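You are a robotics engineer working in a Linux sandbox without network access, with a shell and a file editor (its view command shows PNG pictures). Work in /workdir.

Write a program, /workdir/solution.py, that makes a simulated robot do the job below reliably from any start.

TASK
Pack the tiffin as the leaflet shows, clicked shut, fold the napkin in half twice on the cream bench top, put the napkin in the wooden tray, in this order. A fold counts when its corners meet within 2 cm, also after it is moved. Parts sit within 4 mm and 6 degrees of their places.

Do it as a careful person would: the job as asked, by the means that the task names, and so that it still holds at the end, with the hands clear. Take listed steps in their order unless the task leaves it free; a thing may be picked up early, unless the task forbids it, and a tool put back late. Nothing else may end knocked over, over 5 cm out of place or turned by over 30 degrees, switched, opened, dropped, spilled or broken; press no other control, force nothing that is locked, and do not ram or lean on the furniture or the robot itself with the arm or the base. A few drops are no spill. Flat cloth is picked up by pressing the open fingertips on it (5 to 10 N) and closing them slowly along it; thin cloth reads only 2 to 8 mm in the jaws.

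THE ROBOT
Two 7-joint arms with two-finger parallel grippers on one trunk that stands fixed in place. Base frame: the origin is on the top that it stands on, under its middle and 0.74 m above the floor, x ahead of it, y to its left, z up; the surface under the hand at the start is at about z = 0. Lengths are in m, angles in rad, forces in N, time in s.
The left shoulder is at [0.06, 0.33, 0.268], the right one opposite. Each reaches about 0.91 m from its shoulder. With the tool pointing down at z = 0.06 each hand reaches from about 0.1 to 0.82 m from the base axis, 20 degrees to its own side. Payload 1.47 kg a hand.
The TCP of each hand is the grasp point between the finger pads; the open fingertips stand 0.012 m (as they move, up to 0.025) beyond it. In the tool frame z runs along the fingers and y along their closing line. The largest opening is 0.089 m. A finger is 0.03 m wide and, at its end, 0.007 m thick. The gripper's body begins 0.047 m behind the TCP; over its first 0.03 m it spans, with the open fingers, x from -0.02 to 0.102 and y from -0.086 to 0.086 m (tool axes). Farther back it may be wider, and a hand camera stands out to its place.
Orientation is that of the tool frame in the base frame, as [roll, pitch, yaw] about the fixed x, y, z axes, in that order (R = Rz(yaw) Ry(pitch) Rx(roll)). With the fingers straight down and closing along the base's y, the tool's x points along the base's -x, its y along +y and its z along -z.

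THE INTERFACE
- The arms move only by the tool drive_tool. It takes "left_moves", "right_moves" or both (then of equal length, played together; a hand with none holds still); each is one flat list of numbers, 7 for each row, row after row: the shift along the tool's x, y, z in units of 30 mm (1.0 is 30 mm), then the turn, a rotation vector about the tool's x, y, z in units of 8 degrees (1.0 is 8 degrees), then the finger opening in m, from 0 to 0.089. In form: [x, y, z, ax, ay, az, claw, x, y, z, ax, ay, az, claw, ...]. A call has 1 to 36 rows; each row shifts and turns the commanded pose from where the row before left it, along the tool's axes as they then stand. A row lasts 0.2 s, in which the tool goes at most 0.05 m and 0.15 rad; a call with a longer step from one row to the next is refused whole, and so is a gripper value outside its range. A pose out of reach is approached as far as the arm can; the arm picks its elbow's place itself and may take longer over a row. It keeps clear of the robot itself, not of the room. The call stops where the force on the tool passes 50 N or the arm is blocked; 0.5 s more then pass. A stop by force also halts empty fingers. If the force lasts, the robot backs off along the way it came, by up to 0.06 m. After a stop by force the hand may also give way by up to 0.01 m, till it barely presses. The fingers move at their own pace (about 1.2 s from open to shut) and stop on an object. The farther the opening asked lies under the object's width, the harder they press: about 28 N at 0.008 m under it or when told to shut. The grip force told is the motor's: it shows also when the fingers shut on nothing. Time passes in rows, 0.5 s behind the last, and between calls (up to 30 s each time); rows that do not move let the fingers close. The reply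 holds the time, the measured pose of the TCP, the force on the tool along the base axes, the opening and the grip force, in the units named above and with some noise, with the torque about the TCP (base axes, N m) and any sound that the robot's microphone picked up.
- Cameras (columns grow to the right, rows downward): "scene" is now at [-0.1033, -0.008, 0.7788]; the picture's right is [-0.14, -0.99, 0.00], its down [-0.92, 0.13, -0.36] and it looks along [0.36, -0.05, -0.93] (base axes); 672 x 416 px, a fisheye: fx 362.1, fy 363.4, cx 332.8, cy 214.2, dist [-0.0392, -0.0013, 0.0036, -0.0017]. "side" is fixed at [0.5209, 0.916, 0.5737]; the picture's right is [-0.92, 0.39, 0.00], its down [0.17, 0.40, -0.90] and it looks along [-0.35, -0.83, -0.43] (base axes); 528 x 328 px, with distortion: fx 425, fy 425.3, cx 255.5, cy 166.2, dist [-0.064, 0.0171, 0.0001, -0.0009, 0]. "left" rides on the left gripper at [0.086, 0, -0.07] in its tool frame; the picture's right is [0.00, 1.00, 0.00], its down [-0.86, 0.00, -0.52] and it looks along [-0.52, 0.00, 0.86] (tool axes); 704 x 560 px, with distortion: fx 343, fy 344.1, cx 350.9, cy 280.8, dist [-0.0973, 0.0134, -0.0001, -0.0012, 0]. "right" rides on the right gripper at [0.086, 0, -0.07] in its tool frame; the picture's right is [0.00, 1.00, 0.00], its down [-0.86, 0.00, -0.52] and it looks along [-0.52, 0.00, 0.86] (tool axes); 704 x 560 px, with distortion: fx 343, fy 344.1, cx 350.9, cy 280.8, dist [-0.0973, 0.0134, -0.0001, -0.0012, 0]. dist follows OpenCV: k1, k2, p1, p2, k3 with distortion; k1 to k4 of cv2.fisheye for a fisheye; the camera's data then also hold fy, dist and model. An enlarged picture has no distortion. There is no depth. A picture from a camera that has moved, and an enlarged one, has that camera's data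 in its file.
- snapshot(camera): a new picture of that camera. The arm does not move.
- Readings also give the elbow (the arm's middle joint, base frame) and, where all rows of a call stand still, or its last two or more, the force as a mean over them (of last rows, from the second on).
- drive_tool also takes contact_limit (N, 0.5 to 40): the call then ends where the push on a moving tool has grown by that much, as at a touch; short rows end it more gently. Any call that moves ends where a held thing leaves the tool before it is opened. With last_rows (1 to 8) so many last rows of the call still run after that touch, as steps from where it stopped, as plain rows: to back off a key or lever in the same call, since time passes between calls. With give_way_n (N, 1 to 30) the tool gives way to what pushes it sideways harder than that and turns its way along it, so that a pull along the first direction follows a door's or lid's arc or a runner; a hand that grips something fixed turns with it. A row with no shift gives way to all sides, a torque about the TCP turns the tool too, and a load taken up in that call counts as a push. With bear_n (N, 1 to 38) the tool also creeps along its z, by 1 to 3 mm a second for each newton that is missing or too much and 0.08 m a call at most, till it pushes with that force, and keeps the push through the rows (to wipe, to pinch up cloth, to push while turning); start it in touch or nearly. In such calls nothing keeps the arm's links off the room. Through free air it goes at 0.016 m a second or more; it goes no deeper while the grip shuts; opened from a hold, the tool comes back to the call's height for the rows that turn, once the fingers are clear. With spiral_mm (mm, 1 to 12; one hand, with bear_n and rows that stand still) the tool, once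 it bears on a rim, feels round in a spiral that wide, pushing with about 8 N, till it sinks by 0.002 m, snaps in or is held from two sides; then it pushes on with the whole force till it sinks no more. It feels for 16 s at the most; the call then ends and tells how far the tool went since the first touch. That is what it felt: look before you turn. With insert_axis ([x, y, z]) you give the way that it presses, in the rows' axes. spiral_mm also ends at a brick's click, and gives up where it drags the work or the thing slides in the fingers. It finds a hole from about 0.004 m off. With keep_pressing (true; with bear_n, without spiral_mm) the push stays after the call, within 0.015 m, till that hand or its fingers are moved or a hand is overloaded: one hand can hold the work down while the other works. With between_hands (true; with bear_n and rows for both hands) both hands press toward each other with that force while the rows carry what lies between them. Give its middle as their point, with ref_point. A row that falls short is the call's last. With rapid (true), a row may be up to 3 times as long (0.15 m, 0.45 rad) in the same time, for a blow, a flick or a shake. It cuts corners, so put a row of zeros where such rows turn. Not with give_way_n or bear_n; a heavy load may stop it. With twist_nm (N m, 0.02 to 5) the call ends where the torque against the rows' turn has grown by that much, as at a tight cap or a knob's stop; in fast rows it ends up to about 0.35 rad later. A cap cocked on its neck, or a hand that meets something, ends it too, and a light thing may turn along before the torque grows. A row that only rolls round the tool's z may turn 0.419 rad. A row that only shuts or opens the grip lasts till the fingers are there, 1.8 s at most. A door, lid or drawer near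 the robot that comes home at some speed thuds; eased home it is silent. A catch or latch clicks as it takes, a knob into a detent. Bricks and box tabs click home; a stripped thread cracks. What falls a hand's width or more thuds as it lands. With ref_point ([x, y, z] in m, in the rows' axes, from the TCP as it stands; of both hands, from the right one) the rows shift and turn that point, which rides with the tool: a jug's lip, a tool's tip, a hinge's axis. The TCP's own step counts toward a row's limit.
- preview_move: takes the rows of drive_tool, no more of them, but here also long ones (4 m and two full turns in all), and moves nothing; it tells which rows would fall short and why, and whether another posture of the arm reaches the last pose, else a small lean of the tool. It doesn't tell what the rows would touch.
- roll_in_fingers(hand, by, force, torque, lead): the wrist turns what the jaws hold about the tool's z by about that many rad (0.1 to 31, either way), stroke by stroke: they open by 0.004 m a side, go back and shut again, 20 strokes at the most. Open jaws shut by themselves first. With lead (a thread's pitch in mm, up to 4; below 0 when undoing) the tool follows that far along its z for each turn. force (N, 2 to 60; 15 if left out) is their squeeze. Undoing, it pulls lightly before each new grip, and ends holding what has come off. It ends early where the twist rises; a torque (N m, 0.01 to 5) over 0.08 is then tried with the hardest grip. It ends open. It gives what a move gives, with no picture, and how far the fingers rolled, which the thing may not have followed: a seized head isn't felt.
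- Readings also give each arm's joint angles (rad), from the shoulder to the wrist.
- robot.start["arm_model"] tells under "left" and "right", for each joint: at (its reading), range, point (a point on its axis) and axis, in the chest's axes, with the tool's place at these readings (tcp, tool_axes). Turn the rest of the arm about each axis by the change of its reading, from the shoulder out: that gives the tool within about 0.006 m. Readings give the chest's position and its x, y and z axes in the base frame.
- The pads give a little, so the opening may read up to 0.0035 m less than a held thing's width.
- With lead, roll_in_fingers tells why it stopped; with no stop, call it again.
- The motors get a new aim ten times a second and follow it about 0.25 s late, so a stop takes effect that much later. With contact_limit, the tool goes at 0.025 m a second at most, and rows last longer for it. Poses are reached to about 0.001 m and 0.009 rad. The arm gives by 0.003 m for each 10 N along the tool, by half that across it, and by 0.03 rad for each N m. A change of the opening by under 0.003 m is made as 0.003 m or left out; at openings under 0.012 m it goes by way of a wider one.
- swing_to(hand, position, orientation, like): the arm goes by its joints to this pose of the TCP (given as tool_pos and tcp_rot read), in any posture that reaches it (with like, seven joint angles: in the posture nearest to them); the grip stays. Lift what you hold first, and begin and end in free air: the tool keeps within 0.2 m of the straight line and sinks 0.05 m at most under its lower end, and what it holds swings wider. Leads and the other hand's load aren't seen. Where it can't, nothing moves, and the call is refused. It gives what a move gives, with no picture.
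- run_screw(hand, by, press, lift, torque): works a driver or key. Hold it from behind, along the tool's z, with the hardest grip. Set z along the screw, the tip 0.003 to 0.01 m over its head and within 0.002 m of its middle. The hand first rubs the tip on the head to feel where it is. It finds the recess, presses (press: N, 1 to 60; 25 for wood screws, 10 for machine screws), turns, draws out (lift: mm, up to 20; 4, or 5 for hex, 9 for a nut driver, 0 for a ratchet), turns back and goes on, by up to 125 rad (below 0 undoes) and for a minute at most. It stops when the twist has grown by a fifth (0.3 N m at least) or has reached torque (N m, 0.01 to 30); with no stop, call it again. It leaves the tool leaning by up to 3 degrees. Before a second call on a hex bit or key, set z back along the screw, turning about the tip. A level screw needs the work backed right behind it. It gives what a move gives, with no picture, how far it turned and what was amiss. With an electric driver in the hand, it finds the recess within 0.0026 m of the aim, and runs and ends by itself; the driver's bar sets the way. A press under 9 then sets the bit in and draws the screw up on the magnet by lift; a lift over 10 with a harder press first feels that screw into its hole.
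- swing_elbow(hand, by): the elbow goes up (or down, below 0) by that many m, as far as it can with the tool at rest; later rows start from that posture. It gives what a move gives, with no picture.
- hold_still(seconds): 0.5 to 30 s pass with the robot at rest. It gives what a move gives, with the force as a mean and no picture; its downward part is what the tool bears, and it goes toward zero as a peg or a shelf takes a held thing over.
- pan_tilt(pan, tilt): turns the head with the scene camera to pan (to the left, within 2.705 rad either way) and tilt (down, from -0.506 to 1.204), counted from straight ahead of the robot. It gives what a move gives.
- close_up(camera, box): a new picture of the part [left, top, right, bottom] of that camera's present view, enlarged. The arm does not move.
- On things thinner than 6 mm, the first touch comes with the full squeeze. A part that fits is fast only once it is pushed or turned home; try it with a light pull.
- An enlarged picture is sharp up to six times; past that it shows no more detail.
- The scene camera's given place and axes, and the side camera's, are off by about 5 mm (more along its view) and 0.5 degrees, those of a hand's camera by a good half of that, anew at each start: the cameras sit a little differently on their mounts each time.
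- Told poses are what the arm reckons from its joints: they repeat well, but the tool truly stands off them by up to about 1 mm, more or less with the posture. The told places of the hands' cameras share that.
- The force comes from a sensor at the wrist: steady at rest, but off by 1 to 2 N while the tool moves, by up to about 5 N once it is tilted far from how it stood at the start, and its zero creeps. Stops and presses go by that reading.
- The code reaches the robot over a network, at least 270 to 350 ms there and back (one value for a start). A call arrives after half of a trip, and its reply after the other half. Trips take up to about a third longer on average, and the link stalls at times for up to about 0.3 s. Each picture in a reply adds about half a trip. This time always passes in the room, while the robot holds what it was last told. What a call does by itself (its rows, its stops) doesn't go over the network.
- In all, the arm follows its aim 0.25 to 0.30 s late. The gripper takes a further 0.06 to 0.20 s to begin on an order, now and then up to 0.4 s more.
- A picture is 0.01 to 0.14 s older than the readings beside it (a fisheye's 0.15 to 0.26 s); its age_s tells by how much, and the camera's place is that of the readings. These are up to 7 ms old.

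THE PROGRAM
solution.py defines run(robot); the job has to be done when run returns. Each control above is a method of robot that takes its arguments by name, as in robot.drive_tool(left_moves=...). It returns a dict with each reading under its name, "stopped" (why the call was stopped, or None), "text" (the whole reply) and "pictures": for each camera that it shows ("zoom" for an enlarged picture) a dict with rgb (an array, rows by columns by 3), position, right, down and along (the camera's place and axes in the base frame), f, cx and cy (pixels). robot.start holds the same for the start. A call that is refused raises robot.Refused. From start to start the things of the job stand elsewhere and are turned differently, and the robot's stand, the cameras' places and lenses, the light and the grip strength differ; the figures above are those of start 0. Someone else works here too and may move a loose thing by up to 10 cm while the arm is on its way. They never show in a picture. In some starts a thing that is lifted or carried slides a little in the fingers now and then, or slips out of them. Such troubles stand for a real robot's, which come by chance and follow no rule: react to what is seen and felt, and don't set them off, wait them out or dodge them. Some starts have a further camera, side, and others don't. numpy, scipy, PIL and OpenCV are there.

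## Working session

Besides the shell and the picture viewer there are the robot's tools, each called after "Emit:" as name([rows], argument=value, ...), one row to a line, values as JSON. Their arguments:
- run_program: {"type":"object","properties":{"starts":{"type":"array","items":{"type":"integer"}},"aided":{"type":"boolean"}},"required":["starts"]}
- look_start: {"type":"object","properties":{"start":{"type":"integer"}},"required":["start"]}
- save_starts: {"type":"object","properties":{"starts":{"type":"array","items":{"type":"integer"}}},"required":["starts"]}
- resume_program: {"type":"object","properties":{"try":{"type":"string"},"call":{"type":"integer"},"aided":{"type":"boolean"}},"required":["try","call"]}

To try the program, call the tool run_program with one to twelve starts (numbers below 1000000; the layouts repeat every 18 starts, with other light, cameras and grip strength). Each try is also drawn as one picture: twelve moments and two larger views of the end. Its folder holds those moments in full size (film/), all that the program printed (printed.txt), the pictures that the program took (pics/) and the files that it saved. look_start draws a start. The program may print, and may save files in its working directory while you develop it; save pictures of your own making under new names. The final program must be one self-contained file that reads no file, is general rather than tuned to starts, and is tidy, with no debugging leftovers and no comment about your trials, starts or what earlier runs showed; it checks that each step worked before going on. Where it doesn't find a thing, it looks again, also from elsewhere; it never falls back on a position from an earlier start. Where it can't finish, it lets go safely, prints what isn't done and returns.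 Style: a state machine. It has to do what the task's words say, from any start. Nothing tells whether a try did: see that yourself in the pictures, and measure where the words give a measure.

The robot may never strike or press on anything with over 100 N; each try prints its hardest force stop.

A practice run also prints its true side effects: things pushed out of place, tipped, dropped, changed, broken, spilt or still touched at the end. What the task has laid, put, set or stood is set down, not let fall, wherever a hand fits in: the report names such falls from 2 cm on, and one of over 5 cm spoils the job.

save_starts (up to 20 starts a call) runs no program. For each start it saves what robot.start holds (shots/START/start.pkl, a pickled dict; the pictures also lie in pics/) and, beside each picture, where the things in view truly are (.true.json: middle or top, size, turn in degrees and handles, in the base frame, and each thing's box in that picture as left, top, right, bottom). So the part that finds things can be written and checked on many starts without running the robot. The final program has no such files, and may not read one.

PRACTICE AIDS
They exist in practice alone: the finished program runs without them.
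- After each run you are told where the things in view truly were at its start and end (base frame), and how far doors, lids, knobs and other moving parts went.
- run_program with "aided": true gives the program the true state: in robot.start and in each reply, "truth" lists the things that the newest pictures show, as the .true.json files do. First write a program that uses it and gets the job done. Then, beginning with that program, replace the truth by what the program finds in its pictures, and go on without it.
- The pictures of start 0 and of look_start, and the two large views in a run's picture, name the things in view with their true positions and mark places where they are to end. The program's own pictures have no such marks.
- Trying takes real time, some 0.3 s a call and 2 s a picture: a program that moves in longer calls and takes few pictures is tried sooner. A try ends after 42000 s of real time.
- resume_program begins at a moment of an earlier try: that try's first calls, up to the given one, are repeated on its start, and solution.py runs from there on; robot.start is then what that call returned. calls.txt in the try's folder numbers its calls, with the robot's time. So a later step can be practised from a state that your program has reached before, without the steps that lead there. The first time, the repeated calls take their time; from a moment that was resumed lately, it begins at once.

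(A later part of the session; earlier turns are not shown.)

```bash
cd /workdir && cat src/20_see.py src/25_shapes.py src/35_eyes.py
```

```text
# ------------------------------------------------------------------ seeing

class View:
    """A picture, its camera, and the parts of the robot that may be in the way."""

    def __init__(self, picture, carrier, mount, cover, load):
        self.picture, self.rgb = picture, np.asarray(picture['rgb'], np.uint8)
        axes = np.array([picture[key] for key in ('right', 'down', 'along')]).T
        self.carrier, self.told = carrier, inverse(carrier) @ pose(picture['position'], axes)
        self.remount(mount)
        self.cover, self.load = cover[norm(cover[:, :3] - self.eye) > cover[:, 3] + 0.012], load
        self.tones = cv2.GaussianBlur(np.log(self.rgb.astype(np.float32) + 20), (0, 0), 0.9)
        self.grain = 0.003 + 3 * np.median(norm(self.tones[1:, :] - self.tones[:-1, :]))
        self.fields = {0: edge_field(self.tones, self.grain)}

    def edges(self, blur):
        """The edge field, blurred by about so many pixels."""
        blur = round(4 * blur) / 4 * (blur > 0.5)
        if blur not in self.fields:
            self.fields[blur] = cv2.GaussianBlur(self.fields[0], (0, 0), blur)
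        return self.fields[blur]

    def remount(self, mount):
        """Shifts and turns the camera on its carrier."""
        self.camera = self.carrier @ nudged(self.told, mount)
        self.eye = place_of(self.camera)

    def project(self, points):
        lens, local = self.picture, (points - self.eye) @ self.camera[:3, :3]
        x, y, depth = local[..., 0], local[..., 1], np.maximum(local[..., 2], 1e-3)
        if lens.get('model') == 'fisheye':
            away = np.hypot(x, y) + 1e-12
            angle = np.arctan2(away, depth)
            gain = angle * np.polyval([*lens['dist'][::-1], 1], angle ** 2) / away
            x, y = x * gain, y * gain
        else:
            k1, k2, p1, p2, k3 = lens.get('dist', np.zeros(5))
            x, y = np.clip(x / depth, -9, 9), np.clip(y / depth, -9, 9)
            square = x * x + y * y
            gain = np.polyval([k3, k2, k1, 1], np.minimum(square, 3))
            x, y = (x * gain + 2 * p1 * x * y + p2 * (square + 2 * x * x),
                    y * gain + 2 * p2 * x * y + p1 * (square + 2 * y * y))
        return np.stack([lens['cx'] + lens['f'] * x, lens['cy'] + lens.get('fy', lens['f']) * y], -1)

    def scale(self, point):
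        """Pixels for a metre at this point."""
        return self.picture['f'] / max((point - self.eye) @ self.camera[:3, 2], 0.03)

    def inside(self, pixels):
        return ((pixels > 3) & (pixels < np.array(self.rgb.shape[1::-1]) - 4)).all(-1)

    def sees(self, points, held=False):
        balls = self.cover if held else np.vstack([self.cover, self.load])
        rays, centres = points - self.eye, balls[:, :3] - self.eye
        lengths = norm(rays)[:, None]
        along = rays @ centres.T / lengths
        nearest = np.clip(along, 0, lengths)
        aside = norm(centres) ** 2 - 2 * nearest * along + nearest ** 2
        return (aside > (balls[:, 3] + 0.002) ** 2).all(1) & self.inside(self.project(points))

    def colours(self, points):
        return sample(self.rgb, self.project(points)).astype(float)

    def flattened(self, grid):
        """The picture redrawn on a grid of points, and where it really shows them."""
        coarse = grid[::4, ::4]
        seen = self.sees(coarse.reshape(-1, 3)).reshape(coarse.shape[:2]).astype(np.uint8)
        seen = cv2.resize(cv2.erode(seen, None), grid.shape[1::-1], interpolation=cv2.INTER_NEAREST)
        return self.colours(grid).astype(np.float32), seen > 0


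def nudged(frame, change):
    return shift(place_of(frame) + change[:3]) @ spin(change[3:]) @ turn_of(frame)


def sample(image, pixels):
    flat = np.asarray(pixels, np.float32).reshape(-1, 2)
    padded = np.resize(flat, (len(flat) // 1024 + 1, 1024, 2))
    values = cv2.remap(image, padded, None, cv2.INTER_LINEAR, borderMode=cv2.BORDER_REPLICATE)
    return values.reshape(-1, *image.shape[2:])[:len(flat)].reshape(*pixels.shape[:-1], *image.shape[2:])


def edge_field(tones, grain):
    """Cosine and sine of twice each pixel's edge direction, fading where the edge is within the grain."""
    dx, dy = (cv2.Sobel(tones, cv2.CV_32F, *order) / 8 for order in ((1, 0), (0, 1)))
    xx, yy, xy = (dx * dx).sum(2), (dy * dy).sum(2), (dx * dy).sum(2)
    return np.dstack([xx - yy, 2 * xy]) / (xx + yy + np.float32(grain) ** 2)[..., None]


def level_grid(low, high, height, pitch):
    x, y = np.meshgrid(np.arange(low[0], high[0], pitch), np.arange(low[1], high[1], pitch))
    return np.dstack([x, y, np.full_like(x, height)])


def peaks(scores, count, spacing):
    """Row and column of the highest local maxima."""
    scores = scores.astype(np.float32)
    rows, columns = np.nonzero(scores == cv2.dilate(scores, np.ones((2 * spacing + 1,) * 2, np.uint8)))
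    return [(rows[i], columns[i]) for i in np.argsort(-scores[rows, columns])[:count]]


def roundness(view, grid, radii):
    """For each point of a level grid, how well edges run round it at these radii."""
    pitch = grid[0, 1, 0] - grid[0, 0, 0]
    image, seen = view.flattened(grid)
    field = edge_field(cv2.GaussianBlur(np.log(image + 20), (0, 0), 1.0), view.grain) * seen[..., None]
    reach = int(max(radii) / pitch) + 3
    y, x = np.mgrid[-reach:reach + 1, -reach:reach + 1] * pitch
    band = sum(np.exp(-0.5 * ((np.hypot(x, y) - radius) / pitch) ** 2) for radius in radii)
    twice = 2 * np.arctan2(y, x)
    return sum(cv2.filter2D(field[..., i], -1, band * wave(twice) / band.sum(), borderType=cv2.BORDER_CONSTANT)
               for i, wave in enumerate((np.cos, np.sin)))


def find_circles(view, low, high, height, radii, count):
    """Likely middles of level, concentric circles."""
    grid = level_grid(low, high, height, 0.00125)
    return [grid[peak] for peak in peaks(roundness(view, grid, radii), count, 6)]


def find_pattern(values, grid, pattern, reach, yaws, count=1):
    """Poses on the grid at which the values look most like pattern(x, y), with their scores."""
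    pitch = grid[0, 1, 0] - grid[0, 0, 0]
    y, x = np.mgrid[-int(reach / pitch):int(reach / pitch) + 1, -int(reach / pitch):int(reach / pitch) + 1] * pitch
    scores = []
    for yaw in yaws:
        kernel = pattern(x * np.cos(yaw) + y * np.sin(yaw), y * np.cos(yaw) - x * np.sin(yaw)).astype(np.float32)
        kernel /= np.where(kernel > 0, kernel[kernel > 0].sum(), 1e-9 - kernel[kernel < 0].sum())
        scores.append(cv2.filter2D(values.astype(np.float32), -1, kernel, borderType=cv2.BORDER_CONSTANT))
    best, which = np.max(scores, 0), np.argmax(scores, 0)
    return [(best[peak], upright(grid[peak], yaws[which[peak]])) for peak in peaks(best, count, 5)]


# Outlines are rows of a point, the line's direction there and a weight. A shape
# is a function that gives the outline as seen from an eye, in the thing's own frame.

def lines(points, directions, weights=1.0):
    points = np.asarray(points, float)
    return np.c_[points, unit(np.broadcast_to(directions, points.shape)), np.broadcast_to(weights, len(points))]


def circle(radius, centre, weight=1.0):
    count = int(np.clip(radius / 0.0005, 10, 64))
    outward = towards(np.arange(count) * 2 * np.pi / count)
    return lines(centre + radius * outward, np.cross(Z, outward), weight)


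def polygon(corners, count, weight=1.0):
    corners, shares = np.array(corners, float), (np.arange(count)[:, None] + 0.5) / count
    return np.vstack([lines(a + shares * (b - a), b - a, weight) for a, b in zip(corners, np.roll(corners, -1, 0))])


def rectangle(centre, half_x, half_y, count, weight=1.0):
    return polygon(centre + np.array([[1, 1, 0], [-1, 1, 0], [-1, -1, 0], [1, -1, 0]]) * [half_x, half_y, 0],
                   count, weight)


def rod(eye, path, radius):
    along = unit(np.gradient(path, axis=0))
    aside = unit(np.cross(along, eye - path))
    return np.vstack([lines(path + side * radius * aside, along) for side in (1, -1)])


def block(eye, centre, half):
    """The outer contour of a box."""
    faces, found = eye - centre, []
    for a, one, two in product(range(3), (1, -1), (1, -1)):
        b, c = (a + 1) % 3, (a + 2) % 3
        count = max(3, int(half[a] / 0.003))
        points = np.zeros((count, 3))
        points[:, a], points[:, b], points[:, c] = (np.arange(count) + 0.5) / count * 2 - 1, one, two
        if (one * faces[b] > half[b]) != (two * faces[c] > half[c]):
            found.append(lines(centre + points * half, np.eye(3)[a]))
    return np.vstack(found)


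def can(eye, radius, foot, height, bevel=0.0003):
    """A cylinder along z: the edge of the end that faces the eye, the near half of the other, and its flanks."""
    below, above = eye[2] < foot[2], eye[2] > foot[2] + height
    ends = (circle(radius - bevel, foot + height * Z), above), (circle(radius, foot, 1 if below else 0.6), below)
    edges = [end[facing | (((end[:, :2] - foot[:2]) * (eye[:2] - end[:, :2])).sum(1) > 0)] for end, facing in ends]
    away = norm(eye[:2] - foot[:2])
    spread = np.arccos(min(1.0, radius / (away + 1e-9)))
    heights = np.arange(0.004, height - 0.002, 0.005)[:, None] * Z
    flanks = [lines(foot + radius * towards(heading(eye - foot) + side * spread) + heights, Z,
                    np.clip(away / radius - 1.3, 0, 1)) for side in (1, -1)]
    return np.vstack(edges + flanks)


def unscreened(eye, outline, radius, foot, height):
    """The outline without what an upright cylinder hides."""
    start, ray = outline[:, :3] - foot, eye - outline[:, :3]
    limit = (height - start[:, 2]) / np.where(ray[:, 2] > 1e-6, ray[:, 2], 1e-6)
    share = np.clip(-(start[:, :2] * ray[:, :2]).sum(1) / (norm(ray[:, :2]) ** 2 + 1e-12), 0, np.maximum(limit, 0))
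    return outline[(limit < 0) | (norm(start[:, :2] + share[:, None] * ray[:, :2]) > radius)]


@dataclass
class Sighting:
    """A shape at a pose; spread tells how far each of its shifts and turns may be off."""
    shape: object
    pose: np.ndarray
    spread: tuple = (0.005, 0.005, 0.0005, 0.002, 0.002, 0.05)
    held: bool = False

    def outline(self, view):
        """Points in the base frame, the picture's directions across the lines there, and weights."""
        own = self.shape(apply(inverse(self.pose), view.eye))
        points, along = apply(self.pose, own[:, :3]), own[:, 3:6] @ self.pose[:3, :3].T
        keep = view.sees(points, self.held) & (own[:, 6] > 0)
        points, along = points[keep], along[keep]
        across = unit(view.project(points + 1e-4 * along) - view.project(points))[:, ::-1] * [1, -1]
        return points, across, own[keep, 6], own[:, 6].sum()

    def scores(self, views, shifts, slack=0.0):
        """How well the outline lies on edges of the pictures, up to 1, for each shift."""
        total, count = np.zeros(len(shifts)), 1e-9
        for view in views:
            points, across, weights, whole = self.outline(view)
            if len(points):
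                edges = view.edges(slack * view.scale(points.mean(0)))
                twice = np.c_[across[:, 0] ** 2 - across[:, 1] ** 2, 2 * across[:, 0] * across[:, 1]]
                total += (sample(edges, view.project(points + shifts[:, None])) * twice).sum(2) @ weights
                count += weights.sum()
        return total / max(count, 0.5 * whole)

    def fan(self, degrees):
        """Sightings like this one, turned by up to so much either way."""
        return [replace(self, pose=self.pose @ turn(Z, yaw * DEG)) for yaw in range(-degrees, degrees + 1, 2)]

    def score(self, views):
        return self.scores(views, np.zeros((1, 3)))[0]

    def scan(self, views, reach, step=0.0012):
        """Shifts the sighting level, to where its outline fits best."""
        shifts = level_grid((-reach, -reach), (reach + 1e-6, reach + 1e-6), 0, step).reshape(-1, 3)
        scores = self.scores(views, shifts, step / 2)
        self.pose = shift(shifts[scores.argmax()]) @ self.pose
        return scores.max()


def edges_near(view, pixels, across, reach):
    """For each pixel, how far across its line the likeliest edge lies, and how distinct that is."""
    step = max(0.5, reach / 10)
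    offsets = np.arange(-reach - 2 * step, reach + 2.01 * step, step)
    profile = np.mean([sample(view.tones, (pixels + aside * across[:, ::-1] * [1, -1])[:, None]
                              + offsets[:, None] * across[:, None]) for aside in (-2, 0, 2)], axis=0)
    slope = norm(profile[:, 2:] - profile[:, :-2]) / (2 * step)
    before, at, after = slope[:, :-2], slope[:, 1:-1], slope[:, 2:]
    merit = np.minimum(at, 6 * view.grain) * np.exp(-(offsets[2:-2] / reach) ** 2) * (at >= before) * (at > after)
    best = np.arange(len(pixels)), merit.argmax(1)
    fine = 0.5 * (before[best] - after[best]) / (before[best] - 2 * at[best] + after[best] - 1e-9)
    return (offsets[2:-2][best[1]] + step * np.clip(fine, -1, 1),
            np.clip(at[best] / view.grain - 0.4, 0, 1) * (merit[best] > 0))


def fit(views, sightings, reach=0.003, mount=None):
    """Moves the sightings onto the edges of the pictures. Given a mount, that is fitted too and returned."""
    spreads = np.concatenate([sighting.spread for sighting in sightings] + [[0.003] * 3 + [0.005] * 3])
    moved = np.zeros(len(spreads))
    for share in (1, 1, 0.6, 0.6, 0.35, 0.35, 0.2, 0.2, 0.2):
        for view in views if mount is not None else ():
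            view.remount(mount)
        normal, right = np.diag(spreads ** -2.0), -moved / spreads ** 2
        for view, (i, sighting) in product(views, enumerate(sightings)):
            points, across, weights, _ = sighting.outline(view)
            if len(points) < 4:
                continue
            pixels, scale = view.project(points), view.scale(points.mean(0))
            window = max(2.0, share * reach * scale)
            misses, clarity = edges_near(view, pixels, across, window)
            weights = weights * clarity / (1 + (2.5 * misses / window) ** 2) / (0.5 + 0.0005 * scale) ** 2
            pull = np.array([((view.project(points + 1e-5 * axis) - pixels) * across).sum(1) / 1e-5
                             for axis in (X, Y, Z)]).T
            jacobian = np.zeros((len(points), len(spreads)))
            jacobian[:, 6 * i:6 * i + 6] = np.c_[pull, np.cross(points - sighting.pose[:3, 3], pull)]
            if mount is not None:
                axes = view.carrier[:3, :3]
                jacobian[:, -6:] = -np.c_[pull @ axes, np.cross(points - view.eye, pull) @ axes]
            normal += jacobian.T * weights @ jacobian
            right += jacobian.T @ (weights * misses)
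        step = np.linalg.solve(normal, right)
        moved += step
        for sighting, change in zip(sightings, step.reshape(-1, 6)):
            sighting.pose = nudged(sighting.pose, change)
        if mount is not None:
            mount = mount + step[-6:]
    return mount


# ------------------------------------------------------ the things' shapes

LEAFLET_HALF, LEAFLET_LENGTH, LEAFLET_LEAN, LEAFLET_TOP = 0.21, 0.3, 30 * DEG, 0.266
TRAY_HALF, TRAY_WALL, TRAY_TOP, TRAY_FLOOR = 0.113, 0.008, 0.022, 0.005
BOARD_HALF, BOARD_TOP = np.array([0.17, 0.125]), 0.009
POSTS, POST_RADIUS, POST_SHOULDER, POST_TOP = vector([0.0507, -0.0507], 0), 0.0048, 0.142, 0.153
SALT_RING, SLOT, SLOT_TOP = vector(0, -0.0785), vector(0.0744, 0), 0.035
FOOTPRINT = np.vstack([circle(0.058, 0 * Z), circle(0.023, SALT_RING), circle(0.012, SLOT)])[:, :3]
TIN_RADIUS, TIN_PITCH = 0.043, 0.036
BAR_HALF, LOOP_HALF, LOOP_TOP, LOOP_RADIUS = np.array([0.061, 0.009, 0.0058]), 0.035, 0.036, 0.0044
LYING = shift(0.01 * Z) @ turn(X, 99 * DEG)
BOWL, BOWL_SIZE, HOLDER = 0.093 * Z, np.array([0.0104, 0.0135, 0.0135]), vector(-0.1475, 0.095, 0.013)
STANDING = 0.005, 0.005, 1e-5, 1e-5, 1e-5, 0.05
TUMBLED = 0.005, 0.005, 0.006, 0.15, 0.15, 0.15

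# Hue (middle and spread, degrees), then the ranges of saturation and brightness, beside the bench's white.
COLOURS = {'yellow': (42, 14, 0.45, 1, 0.1, 9), 'green': (110, 54, 0.25, 1, 0.05, 9), 'red': (3, 22, 0.3, 1, 0.1, 9),
           'blue': (218, 24, 0.22, 1, 0.05, 9), 'orange': (22, 12, 0.3, 1, 0.3, 9), 'pale': (0, 180, 0, 0.22, 0.3, 9),
           'black': (0, 180, 0, 1, 0, 0.4), 'steel': (0, 180, 0, 0.4, 0.25, 9),
           'board': (50, 8, 0.28, 0.75, 0.4, 9), 'wood': (31, 9, 0.33, 0.72, 0.25, 9)}


def has_colour(colours, white, name):
    hue, spread, dull, vivid, dark, bright = COLOURS[name]
    hsv = cv2.cvtColor((colours / white).astype(np.float32).reshape(-1, 1, 3), cv2.COLOR_RGB2HSV)
    h, s, v = np.moveaxis(hsv.reshape(colours.shape), -1, 0)
    return (abs(wrap((h - hue) * DEG)) <= spread * DEG) & (s >= dull) & (s <= vivid) & (v >= dark) & (v <= bright)


def leaflet_shape(eye):
    """The sheet's edges and its printed frame; the origin is the middle of its foot, x runs behind it."""
    up = vector(np.sin(LEAFLET_LEAN), 0, np.cos(LEAFLET_LEAN))
    rows = [lines(np.outer(np.linspace(-0.2, 0.2, 30), Y) + rise * up, Y) for rise in (0, 0.097, 0.1845, 0.2715, 0.3)]
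    columns = [lines(np.outer(np.linspace(low, 0.27, 20), up) + aside * Y, up)
               for aside, low in ((-0.21, 0.01), (-0.101, 0.1), (0, 0.1), (0.101, 0.01), (0.21, 0.01))]
    return np.vstack(rows + columns) + [0, 0, 0.004, 0, 0, 0, 0]


def straight_sides(half_x, half_y, height):
    outline = rectangle(height * Z, half_x, half_y, 40)
    return outline[(abs(outline[:, 0]) < half_x - 0.02) | (abs(outline[:, 1]) < half_y - 0.02)]


def board_shape(eye):
    return straight_sides(*BOARD_HALF, BOARD_TOP)


def tray_shape(eye):
    return straight_sides(TRAY_HALF, TRAY_HALF, TRAY_TOP)


def slot_shape(eye):
    return np.vstack([rectangle(SLOT + SLOT_TOP * Z, *size) for size in ((0.0055, 0.011, 5), (0.0017, 0.007, 4))])


def carrier_shape(eye, stack=0.0, bare_posts=True):
    """The carrier, with tins up to this height. These have some play, and so they count less."""
    found = [circle(0.058, 0.004 * Z), circle(0.023, SALT_RING + 0.011 * Z, 0.4 if stack else 1), slot_shape(eye)]
    for post in POSTS:
        flanks = rod(eye, post + np.outer(np.linspace(0.015, POST_SHOULDER - 0.003, 25), Z), POST_RADIUS)
        flanks[:, 6] = np.clip(4 * norm((eye - post)[:2]) / eye[2] - 0.2, 0, 1)
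        found += [flanks, circle(0.0018, post + POST_TOP * Z)]
        found += [circle(POST_RADIUS, post + POST_SHOULDER * Z, 1.5)] * bare_posts
    if stack:
        return np.vstack([unscreened(eye, np.vstack(found), TIN_RADIUS, 0 * Z, stack),
                          can(eye, TIN_RADIUS, 0.008 * Z, stack - 0.008) * [1, 1, 1, 1, 1, 1, 0.4]])
    found += [circle(0.045, 0.007 * Z), circle(0.0405, 0.007 * Z), circle(0.0194, SALT_RING + 0.011 * Z)]
    return np.vstack(found)

def bench_colour(view):
    """The colour of the brighter, nearly colourless half of the picture."""
    colours = view.rgb[::4, ::4].reshape(-1, 3).astype(float)
    colours = colours[colours.min(1) > 0.6 * colours.max(1)]
    return np.median(colours[colours.sum(1) >= np.median(colours.sum(1))], axis=0)


class Eyes:
    """Takes pictures, and knows how each camera sits on its mount and tints what it sees."""

    def __init__(self, mover):
        self.mover = mover
        self.mounts = {name: np.zeros(6) for name in ('left', 'right', 'scene')}
        self.whites = {}
        self.plain = {name: self.view(name, mover.robot.start['pictures'][name]) for name in ('left', 'right')}

    def carrier(self, camera):
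        return {'left': self.mover.left.pose, 'right': self.mover.right.pose, 'scene': np.eye(4)}[camera]

    def view(self, camera, picture):
        arms = self.mover.left, self.mover.right
        cover = [MAST[:3]] + [arm.body()[:-len(arm.load) or None] for arm in arms]
        load = np.vstack([moved_balls(arm.pose, arm.load) for arm in arms])
        view = View(picture, self.carrier(camera), self.mounts[camera], np.vstack(cover), load)
        if camera not in self.whites:
            self.whites[camera] = bench_colour(view)
        view.white = self.whites[camera]
        return view

    def look(self, camera):
        self.plain[camera] = self.view(camera, self.mover.call('snapshot', camera=camera)['pictures'][camera])
        return self.plain[camera]

    def close_up(self, camera, point, radius):
        """An enlarged picture of the ball around this point."""
        plain = self.plain[camera]
        point = apply(plain.carrier @ inverse(self.carrier(camera)), point)
        size = np.array(plain.rgb.shape[1::-1])
        half = np.clip(radius * plain.scale(point), 45, size.min() / 2 - 1)
        middle = np.clip(plain.project(point), half, size - half)
        box = [int(value) for value in (*(middle - half), *(middle + half))]
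        return self.view(camera, self.mover.call('close_up', camera=camera, box=box)['pictures']['zoom'])

    def aim(self, arm, point, distance=0.3, lean=10 * DEG, yaw=None):
        """Brings the hand's camera over the point, and the other arm out of the way."""
        self.mover.rest(self.mover.other(arm))
        yaw = yaw_of(arm.pose) if yaw is None else yaw
        farther, aside = choices((0, 0.06, 0.12), np.arange(-180, 180, 20) * DEG)
        goals = viewing(point, yaw + aside, distance + farther, lean)
        gaps, postures = self.mover.plan(arm, [goals], arm.opening)
        ranked = np.argsort(0.01 * abs(aside) + 0.2 * farther - np.minimum(gaps, 0.02))
        for best in ranked[gaps[ranked] > 0][:12:3]:
            with suppress(Setback):
                return self.mover.travel(arm, goals[best], postures[best])
        raise Setback('the camera cannot get there')

    def look_at(self, arm, point, radius, *manner, **more):
        self.aim(arm, point, *manner, **more)
        return self.close_up(arm.name, point, radius)
```

```bash
cd /workdir && cat src/30_move.py
```

```text
# ------------------------------------------------------------------ moving

OPEN = 0.089
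CAMERA = np.array([0.086, 0.0, -0.07])
CAMERA_PITCH = 31 * DEG
GIVE = np.array([0.00015, 0.00015, 0.0003])    # of the arm, for each newton
SPRAWL = 0.00012    # how far each newton of a downward push drives the tool away from the shoulder
STRETCHED = 0.55    # the elbow's angle below which the arm is too straight to move calmly
HEADROOM = 0.87    # for the wrist, in a swing
POSTURES = (0, 0), (1, 0), (-1, 0), (0, 1), (0, -1)
REST = {name: shift((0.42, y, 0.56)) @ pointing(0, 30 * DEG) for name, y in (('left', 0.44), ('right', -0.335))}

# Bodies are filled with balls: rows of x, y, z and radius.
NOBODY = np.array([[0, 0, 9.0, 0]])
MAST = np.array([[0, 0, 0.03, 0.055], [0, 0, 0.08, 0.04], [0.055, 0, 0.085, 0.03]]
                + [[-0.22 * (z - 0.08), 0, z, 0.025] for z in np.arange(0.12, 0.7, 0.04)])
PALM = np.array([[0, y, -0.071, 0.024] for y in (-0.03, 0, 0.03)]
                + [[0, y, -0.1, 0.03] for y in (-0.023, 0.023)]
                + [[0, y, -0.132, 0.036] for y in (-0.015, 0.015)]
                + [[0.088, 0, -0.073, 0.021], [0.058, 0, -0.1, 0.013], [-0.045, 0, -0.1, 0.018],
                   [-0.045, 0, -0.125, 0.018], [0, 0, -0.17, 0.043], [0, 0, -0.21, 0.046], [0, 0, -0.255, 0.05]])
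KNUCKLES = np.array([[0, y, -0.06, 0.016] for y in (-0.072, 0.072)])


def hand_balls(width):
    tip, half = finger_length(width), width / 2
    finger = [[x, half + 0.0035, tip - 0.0035, 0.0035] for x in (-0.006, 0.006)]
    finger += [[x, half + 0.005, tip - back, 0.005] for x in (-0.01, 0, 0.01) for back in (0.014, 0.024)]
    finger += [[x, half + 0.007, tip - 0.038, 0.008] for x in (-0.008, 0.008)]
    finger += [[0, half + 0.012, tip - 0.058, 0.015], [0, 0.8 * half + 0.03, tip - 0.07, 0.014],
               [0, 0.6 * half + 0.046, tip - 0.082, 0.014]]
    return np.vstack([finger, np.array(finger) * [1, -1, 1, 1], PALM])


def balls_at(centres, radii):
    return np.concatenate([centres, np.broadcast_to(radii, centres.shape[:-1])[..., None]], -1)


def moved_balls(frame, balls):
    return balls_at(apply(frame, balls[:, :3]), balls[:, 3])


def joined(*bodies):
    return np.concatenate(bodies, -2)


def ball_gap(first, second):
    a, b = first[..., :3], second[..., :3]
    squares = norm(a)[..., None] ** 2 + norm(b)[..., None, :] ** 2 - 2 * a @ b.swapaxes(-1, -2)
    return (np.sqrt(abs(squares)) - first[..., 3:] - second[..., None, :, 3]).min((-1, -2))


def in_pieces(ways, step, angle):
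    """Ways, which are lists of poses, cut alike into short, straight pieces."""
    ways = [np.broadcast_arrays(*way) for way in ways]
    fine = [[way[0]] for way in ways]
    for goals in list(zip(*ways))[1:]:
        starts = [way[-1] for way in fine]
        count = max(max(apart(a, b).max() / step, norm(spin_of(inverse(a) @ b)).max() / angle)
                    for a, b in zip(starts, goals))
        for way, start, goal in zip(fine, starts, goals):
            way += [blend(start, goal, share) for share in np.linspace(0, 1, int(count) + 2)[1:]]
    return fine


def choices(*values):
    """Every combination of the values, as one flat array for each of them."""
    return [some.ravel() for some in np.meshgrid(*values, indexing='ij')]


def best_of(gaps, merits, complaint):
    """The number of the choice with the most merit among those that have clearance."""
    if not (gaps > 0).any():
        raise Setback(complaint)
    return np.where(gaps > 0, merits, -np.inf).argmax()


def outside(aside, above):
    """The distance from a body's side and top taken together, below 0 inside it."""
    return np.hypot(np.maximum(aside, 0), np.maximum(above, 0)) + np.minimum(np.maximum(aside, above), 0)


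def local(frame, points):
    return np.moveaxis(apply(inverse(frame), points), -1, 0)


def as_moves(rows):
    """Each arm's rows of (pose, opening) in the robot's own form."""
    moves = {}
    for arm, some in rows.items():
        goals = np.array([arm.aim] + [goal for goal, _ in some])
        steps = inverse(goals[:-1]) @ goals[1:]
        moves[arm.name + '_moves'] = np.c_[place_of(steps) / 0.03, spin_of(steps) / (8 * DEG),
                                           [opening for _, opening in some]]
    return moves


def tube(top, outer, inner=-1, height=9):
    """An upright tube by the middle of its top, its radii and its height."""
    return *top, outer, inner, top[2] - height


class Room:
    """What the arms must keep clear of: the bench, upright tubes, the tray, the leaflet and the walls."""

    def __init__(self):
        self.tubes = {'stands': [tube((0, 0, 0.012), 0.056), tube((0.06, 0.33, 0.012), 0.065),
                                 tube((0.06, -0.33, 0.012), 0.065)]}
        self.leaflet = self.tray = self.board = None
        self.front, self.right = 0.62, -0.44

    def gaps(self, points, ignore=()):
        gaps = [self.front - points[..., 0], points[..., 1] - self.right]
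        for x, y, top, outer, inner, foot in sum((self.tubes[name] for name in self.tubes if name not in ignore), []):
            away, z = np.hypot(points[..., 0] - x, points[..., 1] - y), points[..., 2]
            gaps.append(outside(np.maximum(away - outer, inner - away), np.maximum(z - top, foot - z)))
        if self.tray is not None and 'tray' not in ignore:
            x, y, z = local(self.tray, points)
            beyond = outside(abs(x) - TRAY_HALF, abs(y) - TRAY_HALF)
            gaps.append(outside(np.maximum(beyond, -beyond - TRAY_WALL), z - TRAY_TOP))
        if self.leaflet is not None:
            x, y, z = local(self.leaflet, points)
            before = z * np.sin(LEAFLET_LEAN) - x * np.cos(LEAFLET_LEAN)
            gaps.append(np.max([before, abs(y) - LEAFLET_HALF, z - LEAFLET_TOP], axis=0))
        return np.min(gaps, axis=0)

    def gap(self, balls, ignore=()):
        over_bench = np.where(balls[..., 3] < 0.012, 1.0, balls[..., 2] - BOARD_TOP)
        return (np.minimum(self.gaps(balls[..., :3], ignore), over_bench) - balls[..., 3]).min(-1)

    def off_ground(self, balls):
        """Whether all these balls keep out of the bench and the board."""
        x, y, z = local(self.board, balls[..., :3])
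        beside = outside(abs(x) - BOARD_HALF[0], abs(y) - BOARD_HALF[1]) > balls[..., 3] + 0.002
        return (z - balls[..., 3] > np.where(beside, -0.002, BOARD_TOP - 0.001)).all(-1)

    def on_ground(self, point):
        """The point set down on the board or on the bench."""
        on_board = self.board is not None and (abs(local(self.board, point)[:2]) < BOARD_HALF).all()
        return vector(point[0], point[1], BOARD_TOP * on_board)

    def stances(self, point, radius):
        """The poses in which a round thing can stand at this point: level, or tilted over the edge of the board."""
        spot = local(self.board, point)[:2]
        off = np.sign(spot) * np.maximum(abs(spot) - BOARD_HALF + 0.005, 0)
        level = [shift(self.on_ground(point))]
        if not 0 < norm(off) < radius + 0.005:
            return level
        tilt = np.arcsin(BOARD_TOP / (radius + max(norm(off) - 0.005, 0)))
        return level + [upright((*point[:2], radius * np.sin(tilt)), yaw_of(self.board) + heading(off)) @ turn(Y, tilt)]

    def free_top(self, points, ignore=()):
        """How far points on the bench lie from everything that stands on it."""
        gaps = [self.gaps(points * [1, 1, 0], ignore)]
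        for name, frame, half in (('tray', self.tray, (TRAY_HALF, TRAY_HALF)), ('board', self.board, BOARD_HALF)):
            if frame is not None and name not in ignore:
                x, y, _ = local(frame, points)
                gaps.append(outside(abs(x) - half[0], abs(y) - half[1]))
        return np.min(gaps, axis=0)


class Arm:
    """One arm: its kinematics, its newest readings and the pose that it was last told."""

    def __init__(self, name, start):
        model, chest = start['arm_model'][name], np.array(start['chest position'])
        self.name = name
        self.at, self.limits = np.array(model['at']), np.array(model['range']) + [0.1, -0.1]
        self.pivots, self.axes = np.array(model['point']) + chest, unit(np.array(model['axis']))
        self.tool = pose(model['tcp'] + chest, Rotation.from_matrix(np.array(model['tool_axes']).T).as_matrix())
        self.shoulder, self.sense = self.pivots[0], np.sign(self.axes[0, 2])
        self.read(start)
        self.aim, self.opening = self.pose, min(self.width, OPEN)
        self.load = np.zeros((0, 4))

    def read(self, reply):
        value = {key[len(self.name) + 1:]: reply[key] for key in reply if key.startswith(self.name + '_')}
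        self.pose = pose(value['tool_pos'], Rotation.from_euler('xyz', value['tcp_rot']).as_matrix())
        self.joints, self.force = np.array(value['joint angles']), np.array(value['force'])
        self.width = value['grip_width']

    def chain(self, joints):
        """The tool pose, and a point and the direction of each joint's axis."""
        turns = turn(self.axes, joints - self.at)
        turns[..., :3, 3] = self.pivots - np.einsum('...ij,...j', turns[..., :3, :3], self.pivots)
        for i in range(1, 7):
            turns[..., i, :, :] = turns[..., i - 1, :, :] @ turns[..., i, :, :]
        pivots, axes = (np.einsum('...ij,...j', turns[..., :3, :3], some) for some in (self.pivots, self.axes))
        return turns[..., 6, :, :] @ self.tool, pivots + place_of(turns), axes

    def solve(self, goals, seeds):
        """Joint angles near the seeds for a row of goals, and which of them reach their goal."""
        joints, missed, busy = seeds.copy(), np.ones(len(seeds)), np.arange(len(seeds))
        for _ in range(30):
            tool, pivots, axes = self.chain(joints[busy])
            error = np.c_[place_of(goals[busy]) - place_of(tool), 0.3 * spin_of(goals[busy] @ inverse(tool))]
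            effects = np.concatenate([np.cross(axes, place_of(tool)[:, None] - pivots), 0.3 * axes], -1)
            weights = np.linalg.solve(effects.swapaxes(1, 2) @ effects + 1e-4 * np.eye(6), error[..., None])
            step = (effects @ weights)[..., 0]
            size, missed[busy] = abs(step).max(1), norm(error)
            joints[busy] = np.clip(joints[busy] + step / np.maximum(1, 2 * size[:, None]), *self.limits.T)
            busy = busy[size > 0.004]
            if not len(busy):
                break
        return joints, missed < 0.002

    def seeds(self, goals, swing=0, twist=0):
        """Rough joint angles for a row of goals, with the elbow swung aside or the wrist twisted over."""
        wrists = apply(goals, -0.2 * Z) - self.shoulder
        near = (norm(wrists[:, :2]) < 0.27)[:, None]
        if twist:
            seeds = np.where(near, [0, 0, 0, 2.6, 2.6 * twist, -0.5, 0], [0, 0.3, 0, 2.0, 2.8 * twist, -1.1, 0])
        else:
            seeds = np.where(near, [0, -0.5, 0.9 * swing, 2.6, 0, 1.1, 0], [0, 0, 0.6 * swing, 2.0, 0, 1.1, 0])
        seeds[:, 0] = self.sense * heading(wrists) - seeds[:, 2]
        seeds[:, 6] = np.clip(self.sense * yaw_of(inverse(self.chain(seeds)[0]) @ goals), -2.8, 2.8)
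        return seeds

    def leeway(self, joints):
        """How far the arm is from a joint's limit and from being stretched straight, as a clearance."""
        spare = np.minimum(joints - self.limits[:, 0], self.limits[:, 1] - joints).min(-1)
        return 0.003 + 0.1 * np.minimum(spare, 0.5 * np.maximum(joints[..., 3] - STRETCHED, 0))

    def balls(self, joints, width):
        """Balls for the column, the upper arm, the forearm, the open knuckles, and the hand with its load."""
        tool, pivots, axes = self.chain(joints)
        (shoulder, bend, elbow, wrist), axes = np.moveaxis(pivots, -2, 0)[1:5], np.moveaxis(axes, -2, 0)
        forward, inward = axes[4] * np.sign((axes[4] * (wrist - elbow)).sum(-1, keepdims=True)), self.sense * axes[1]
        column = [shoulder * [1, 1, 0] + z * Z for z in (0.03, 0.08, 0.13, 0.18, 0.23)]
        column += [shoulder + side * inward for side in (-0.04, 0, 0.05, 0.095)]
        upper = [shoulder + share * (bend - shoulder) + side * inward
                 for share, side in ((0.2, 0.095), (0.4, 0.07), (0.5, 0), (0.7, 0), (0.9, 0))]
        upper += [elbow + side * axes[3] for side in (-0.035, 0.035)]
        fore = [wrist - back * forward for back in (0.14, 0.2, 0.26)]
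        fore += [wrist - back * forward + side * axes[5] for back in (0, 0.07) for side in (-0.035, 0.035)]
        return (balls_at(np.stack(column, -2), 0.051), balls_at(np.stack(upper, -2), [0.052] * 5 + [0.06] * 2),
                balls_at(np.stack(fore, -2), 0.05), moved_balls(tool, KNUCKLES),
                moved_balls(tool, np.vstack([hand_balls(width), self.load])))

    def body(self, joints=None, width=None):
        return joined(*(self.balls(self.joints, self.width) if joints is None else self.balls(joints, width)))


class Mover:
    """Plans and makes the moves of both arms."""

    def __init__(self, robot):
        self.robot = robot
        self.arms = self.left, self.right = Arm('left', robot.start), Arm('right', robot.start)
        self.room = Room()
        self.resting = {arm: self.plan(arm, [REST[arm.name]], OPEN, partner=NOBODY)[1][0] for arm in self.arms}
        self.room.right = min(self.room.right, self.right.body()[:, 1].min() - 0.08)
        self.heard = ''

    def call(self, control, **arguments):
        try:
            reply = getattr(self.robot, control)(**arguments)
        except self.robot.Refused as refusal:
            raise Setback(f'{control} was refused: {refusal}') from None
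        for arm in self.arms:
            if arm.name + '_tool_pos' in reply:
                arm.read(reply)
        self.heard += ' '.join(line for line in reply['text'].splitlines() if line.startswith('heard'))
        return reply

    def other(self, arm):
        return self.right if arm is self.left else self.left

    def gap(self, arm, joints, width, ignore, partner):
        """The least clearance of the arm in these postures; its hand may come closer than its links."""
        column, upper, fore, knuckles, hand = arm.balls(joints, width)
        links, wide = joined(upper, fore), joined(knuckles, hand)
        return np.min([self.room.gap(hand, ignore), self.room.gap(links) - 0.01,
                       ball_gap(wide, joined(column, upper)) - 0.02, ball_gap(wide, MAST) - 0.012,
                       ball_gap(links, MAST) - 0.015, ball_gap(fore, column) + 0.01,
                       ball_gap(joined(column, links, wide), partner) - 0.02], axis=0)

    def trace(self, arm, way, width, ignore=(), partner=None, posture=None):
        """Follows a way whose poses are rows of choices. Gives each choice's clearance and joint angles."""
        way = np.array([goals if goals.ndim == 3 else goals[None] for goals in way])
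        partner = self.other(arm).body() if partner is None else partner
        partner = np.broadcast_to(partner, way.shape[:2] + partner.shape[-2:])
        best, traces = np.full(way.shape[1], -1.0), np.zeros(way.shape[:2] + (7,))
        cramped = (norm(apply(way, -0.2 * Z)[..., :2] - arm.shoulder[:2]) < 0.25).any(0)
        for swing, twist in POSTURES[:5 if posture is None else 1]:
            gaps, joints = np.where((best < 0.015) & (cramped | (not twist)), 1.0, -1.0), np.zeros_like(traces)
            joints[-1] = arm.seeds(way[0], swing, twist) if posture is None else posture
            for i, goals in enumerate(way):
                live = gaps > np.maximum(best, 0)
                if not live.any():
                    break
                joints[i, live], reached = arm.solve(goals[live], joints[i - 1, live])
                found = np.where(reached, self.gap(arm, joints[i, live], width, ignore, partner[i, live]), -1)
                gaps[live] = np.min([gaps[live], found, arm.leeway(joints[i, live])], axis=0)
            better = gaps > np.where(best > 0, best + 0.003 + 0.005 * abs(twist), 0)
            best[better], traces[:, better] = gaps[better], joints[:, better]
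        return best, traces

    def plan(self, arm, way, width, ignore=(), partner=None, posture=None):
        """For each choice of way: its clearance, below 0 where there is none, and the posture to begin in."""
        gaps, traces = self.trace(arm, in_pieces([way], 0.08, 0.5)[0], width, ignore, partner, posture)
        return gaps, traces[0]

    def plan_both(self, ways, width, ignore=()):
        """The same for both arms moving side by side."""
        left_way, right_way = map(np.array, in_pieces(ways, 0.1, 0.6))
        gaps, left = self.trace(self.left, left_way, width, ignore, NOBODY)
        live, right = gaps > 0, np.zeros_like(left)
        both, right[:, live] = self.trace(self.right, right_way[:, live], width, ignore,
                                          self.left.body(left[:, live], width))
        gaps[live] = np.minimum(gaps[live], both)
        return gaps, np.stack([left[0], right[0]], 1)

    def choose(self, way, width, merits, ignore=(), clearance=0.0, favour=0.05):
        """The arm that can go this way while the other rests, its best choice and the posture to begin in."""
        plans = [self.plan(arm, way, width, ignore, other.body(self.resting[other], OPEN))
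                 for arm, other in zip(self.arms, self.arms[::-1])]
        gaps, postures = map(np.array, zip(*plans))
        if not (gaps > clearance).any():
            return None
        merits = merits + np.minimum(gaps - clearance, 0.015) - 0.003 * abs(postures[..., 4]) + [[favour], [0]]
        which, best = divmod(np.where(gaps > clearance, merits, -np.inf).argmax(), gaps.shape[1])
        return self.arms[which], best, postures[which, best]

    def rows(self, rows, **options):
        """Plays rows of (pose, opening) for one arm or both. Tells whether a touch ended them."""
        moves = as_moves(rows)
        stopped = None
        for first in range(0, len(next(iter(moves.values()))), 36):
            part = {key: some[first:first + 36].ravel().tolist() for key, some in moves.items()}
            stopped = self.call('drive_tool', **part, **options)['stopped']
            for arm, some in rows.items():
                arm.aim, arm.opening = some[:first + 36][-1]
            if stopped:
                break
        missed = any(apart(arm.pose, arm.aim) > 0.014 + 0.0005 * norm(arm.force) for arm in rows)
        for arm in rows:
            if stopped or 'bear_n' in options or apart(arm.pose, arm.aim) > 0.003 + 0.001 * norm(arm.force):
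                arm.aim = shift(-0.0003 * arm.force) @ arm.pose
        return self.judge(stopped, missed and 'bear_n' not in options, options)

    @staticmethod
    def judge(stopped, missed, options=()):
        if stopped and 'left the tool' in stopped:
            raise Slipped('it slipped out of the fingers')
        if stopped and ('spiral_mm' in options or 'contact_limit' in options and 'force' in stopped):
            return True
        if stopped or missed:
            raise FellShort(f'a move fell short ({stopped or "out of reach"})')
        return False

    def drive(self, ways, step=0.035, **options):
        """Moves one arm or both in straight lines through their goals, side by side."""
        fine = in_pieces([[arm.aim, *way] for arm, way in ways.items()], step, 0.12)
        return self.rows({arm: [(goal, arm.opening) for goal in way[1:]] for arm, way in zip(ways, fine)}, **options)

    def go(self, arm, *goals, **options):
        return self.drive({arm: goals}, **options)

    def lift(self, arm, height, **options):
        return self.go(arm, raised(arm.aim, height), **options)

    def feel(self, arm, goal, force=4, step=0.002):
        """Creeps to the goal. Tells whether the hand touched something on the way."""
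        return self.go(arm, goal, step=step, contact_limit=force)

    def push(self, arm):
        """Pushes straight down, ever harder till something clicks, and eases off. Tells whether it clicked."""
        self.heard, start = '', arm.pose
        inward = unit((arm.shoulder - place_of(start)) * [1, 1, 0])
        for wanted in (6, 13, 20, 27, 33, 38, 42, 44, 44):
            more = wanted - arm.force[2]
            astray = (arm.force * GIVE + place_of(start) - place_of(arm.pose)) * [1, 1, 0]
            step = astray + more * (SPRAWL * inward - GIVE * Z)
            self.rows({arm: [(shift(step) @ arm.aim, arm.opening)] * 2})
            self.note('push', wanted, np.round(arm.force, 1), np.round(1000 * (place_of(arm.pose) - place_of(start)), 1), self.heard)
            if self.heard or arm.pose[2, 3] < start[2, 3] - 0.012:
                break
        with suppress(Slipped):
            self.rows({arm: [(blend(arm.aim, start, share), arm.opening) for share in (0.3, 0.6, 1, 1)]})
        return bool(self.heard)

    def line_up(self, arm, goal):
        """Takes out what the tool still stands aside of the goal."""
        for _ in range(3):
            aside = (place_of(goal) - place_of(arm.pose))[:2]
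            if norm(aside) > 0.0006:
                self.rows({arm: [(shift(0.8 * aside) @ arm.aim, arm.opening)] * 3})

    def grip(self, arm, opening):
        if opening != arm.opening:
            self.rows({arm: [(arm.aim, opening)] * 2})

    def swing(self, arm, goal, joints, splits=2):
        """Moves by the joints; if that is refused, in halves or at last by rows. Tells whether it got there."""
        angles = Rotation.from_matrix(goal[:3, :3]).as_euler('xyz')
        try:
            reply = self.call('swing_to', hand=arm.name, position=goal[:3, 3].tolist(),
                              orientation=angles.tolist(), like=joints.tolist())
        except Setback:
            halves = np.linspace(arm.joints, joints, 3)[1:]
            goals = arm.chain(halves[0])[0], goal
            if splits:
                return all(self.swing(arm, *stop, splits - 1) for stop in zip(goals, halves))
            return abs(joints - arm.joints).max() < 0.5 and not self.go(arm, *goals)
        missed = apart(arm.pose, goal) > 0.01
        arm.aim = arm.pose if missed or reply['stopped'] else goal
        self.judge(reply['stopped'], missed)
        return True

    def swing_stops(self, arm, postures, margin, ignore):
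        """Postures that split a swing through these into pieces that keep near their lines; None if not clear."""
        legs = [np.linspace(first, last, int(abs(last - first).max() / 0.07) + 3)
                for first, last in zip(postures, postures[1:])]
        way = np.vstack(legs)
        hand, ramp = arm.balls(way, arm.opening)[-1], 0.002 * np.arange(len(way)) - 0.004
        gaps = np.minimum(self.gap(arm, way, arm.opening, ignore, self.other(arm).body()), hand[..., 2].min(1) - 0.055)
        ends = np.minimum(gaps[[0, -1]], 0)
        tight = (gaps < np.minimum(np.minimum(ends[0] + ramp, ends[1] + ramp[::-1]), margin))[1:-1].any()
        if tight or way[:, 3].min() < STRETCHED or hand[..., 2].max() > HEADROOM:
            return None
        stops = []
        for leg in legs:
            tools = place_of(arm.chain(leg)[0])
            bulge = norm(np.cross(tools - tools[0], unit(tools[-1] - tools[0]))).max()
            sag = min(tools[0, 2], tools[-1, 2]) - tools[:, 2].min()
            stops += list(np.linspace(leg[0], leg[-1], int(max(bulge / 0.12, sag / 0.03)) + 2)[1:])
        return stops

    def routes(self, arm, goal, joints, ignore):
        """Clear ways to the goal, the plainest first: how far to rise, the postures to swing to, how far to sink."""
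        heights, partner = np.array([0, 0.05, 0.1, 0.16, 0.24]), self.other(arm).body()
        ends = []
        for frame, posture in ((arm.pose, arm.joints), (goal, joints)):
            postures, reached = arm.solve(raised(frame, heights), np.tile(posture, (5, 1)))
            clear = reached & (self.gap(arm, postures, arm.opening, ignore, partner) > -0.005) | (heights == 0)
            ends.append(list(zip(heights, postures[np.logical_and.accumulate(clear)])))
        pairs = sorted(product(*ends), key=lambda pair: pair[0][0] + pair[1][0])
        detours = np.random.default_rng(0).normal(size=(40, 7)) * np.linspace(0.15, 0.7, 40)[:, None]
        for margin, asides, some in ((0.02, [None], pairs[:6]), (0.008, [None], pairs), (0.008, detours, pairs[::4]),
                                     (0.002, [None], pairs)):
            for aside, ((rise, first), (drop, last)) in product(asides, some):
                vias = [] if aside is None else [np.clip((first + last) / 2 + aside, *arm.limits.T)]
                stops = self.swing_stops(arm, [first, *vias, last], margin, ignore)
                if stops:
                    yield rise, stops, drop

    def travel(self, arm, goal, joints=None, ignore=()):
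        """Swings to the goal through free air, by another way where one is refused."""
        if joints is None:
            (gap,), (joints,) = self.plan(arm, [goal], arm.opening, ignore)
            if gap <= 0:
                raise Setback('a pose is out of reach')
        for tried in range(6):
            route = next(islice(self.routes(arm, goal, joints, ignore), tried * tried, None), None)
            if route is None:
                break
            rise, postures, drop = route
            goals = [arm.chain(posture)[0] for posture in postures[:-1]] + [raised(goal, drop)]
            with suppress(FellShort):
                if rise:
                    self.lift(arm, rise)
                if all(self.swing(arm, *stop) for stop in zip(goals, postures)):
                    return self.go(arm, goal) if drop else None
        if self.plan(arm, [arm.aim, goal], arm.opening, ignore, posture=arm.joints)[0][0] <= 0:
            raise Setback('there is no clear way for the arm')
        return self.go(arm, goal)

    def rest(self, arm):
        if apart(arm.pose, REST[arm.name]) > 0.01:
            self.travel(arm, REST[arm.name], self.resting[arm])


def viewing(point, yaw, distance, lean):
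    """The tool pose whose camera stands on the yaw side of the point and looks at it, leaning so far."""
    eye = upright(point, yaw) @ shift(vector(distance * np.sin(lean), 0, distance * np.cos(lean)))
    return eye @ pointing(0, CAMERA_PITCH - lean - 13 * DEG) @ shift(-CAMERA)
```

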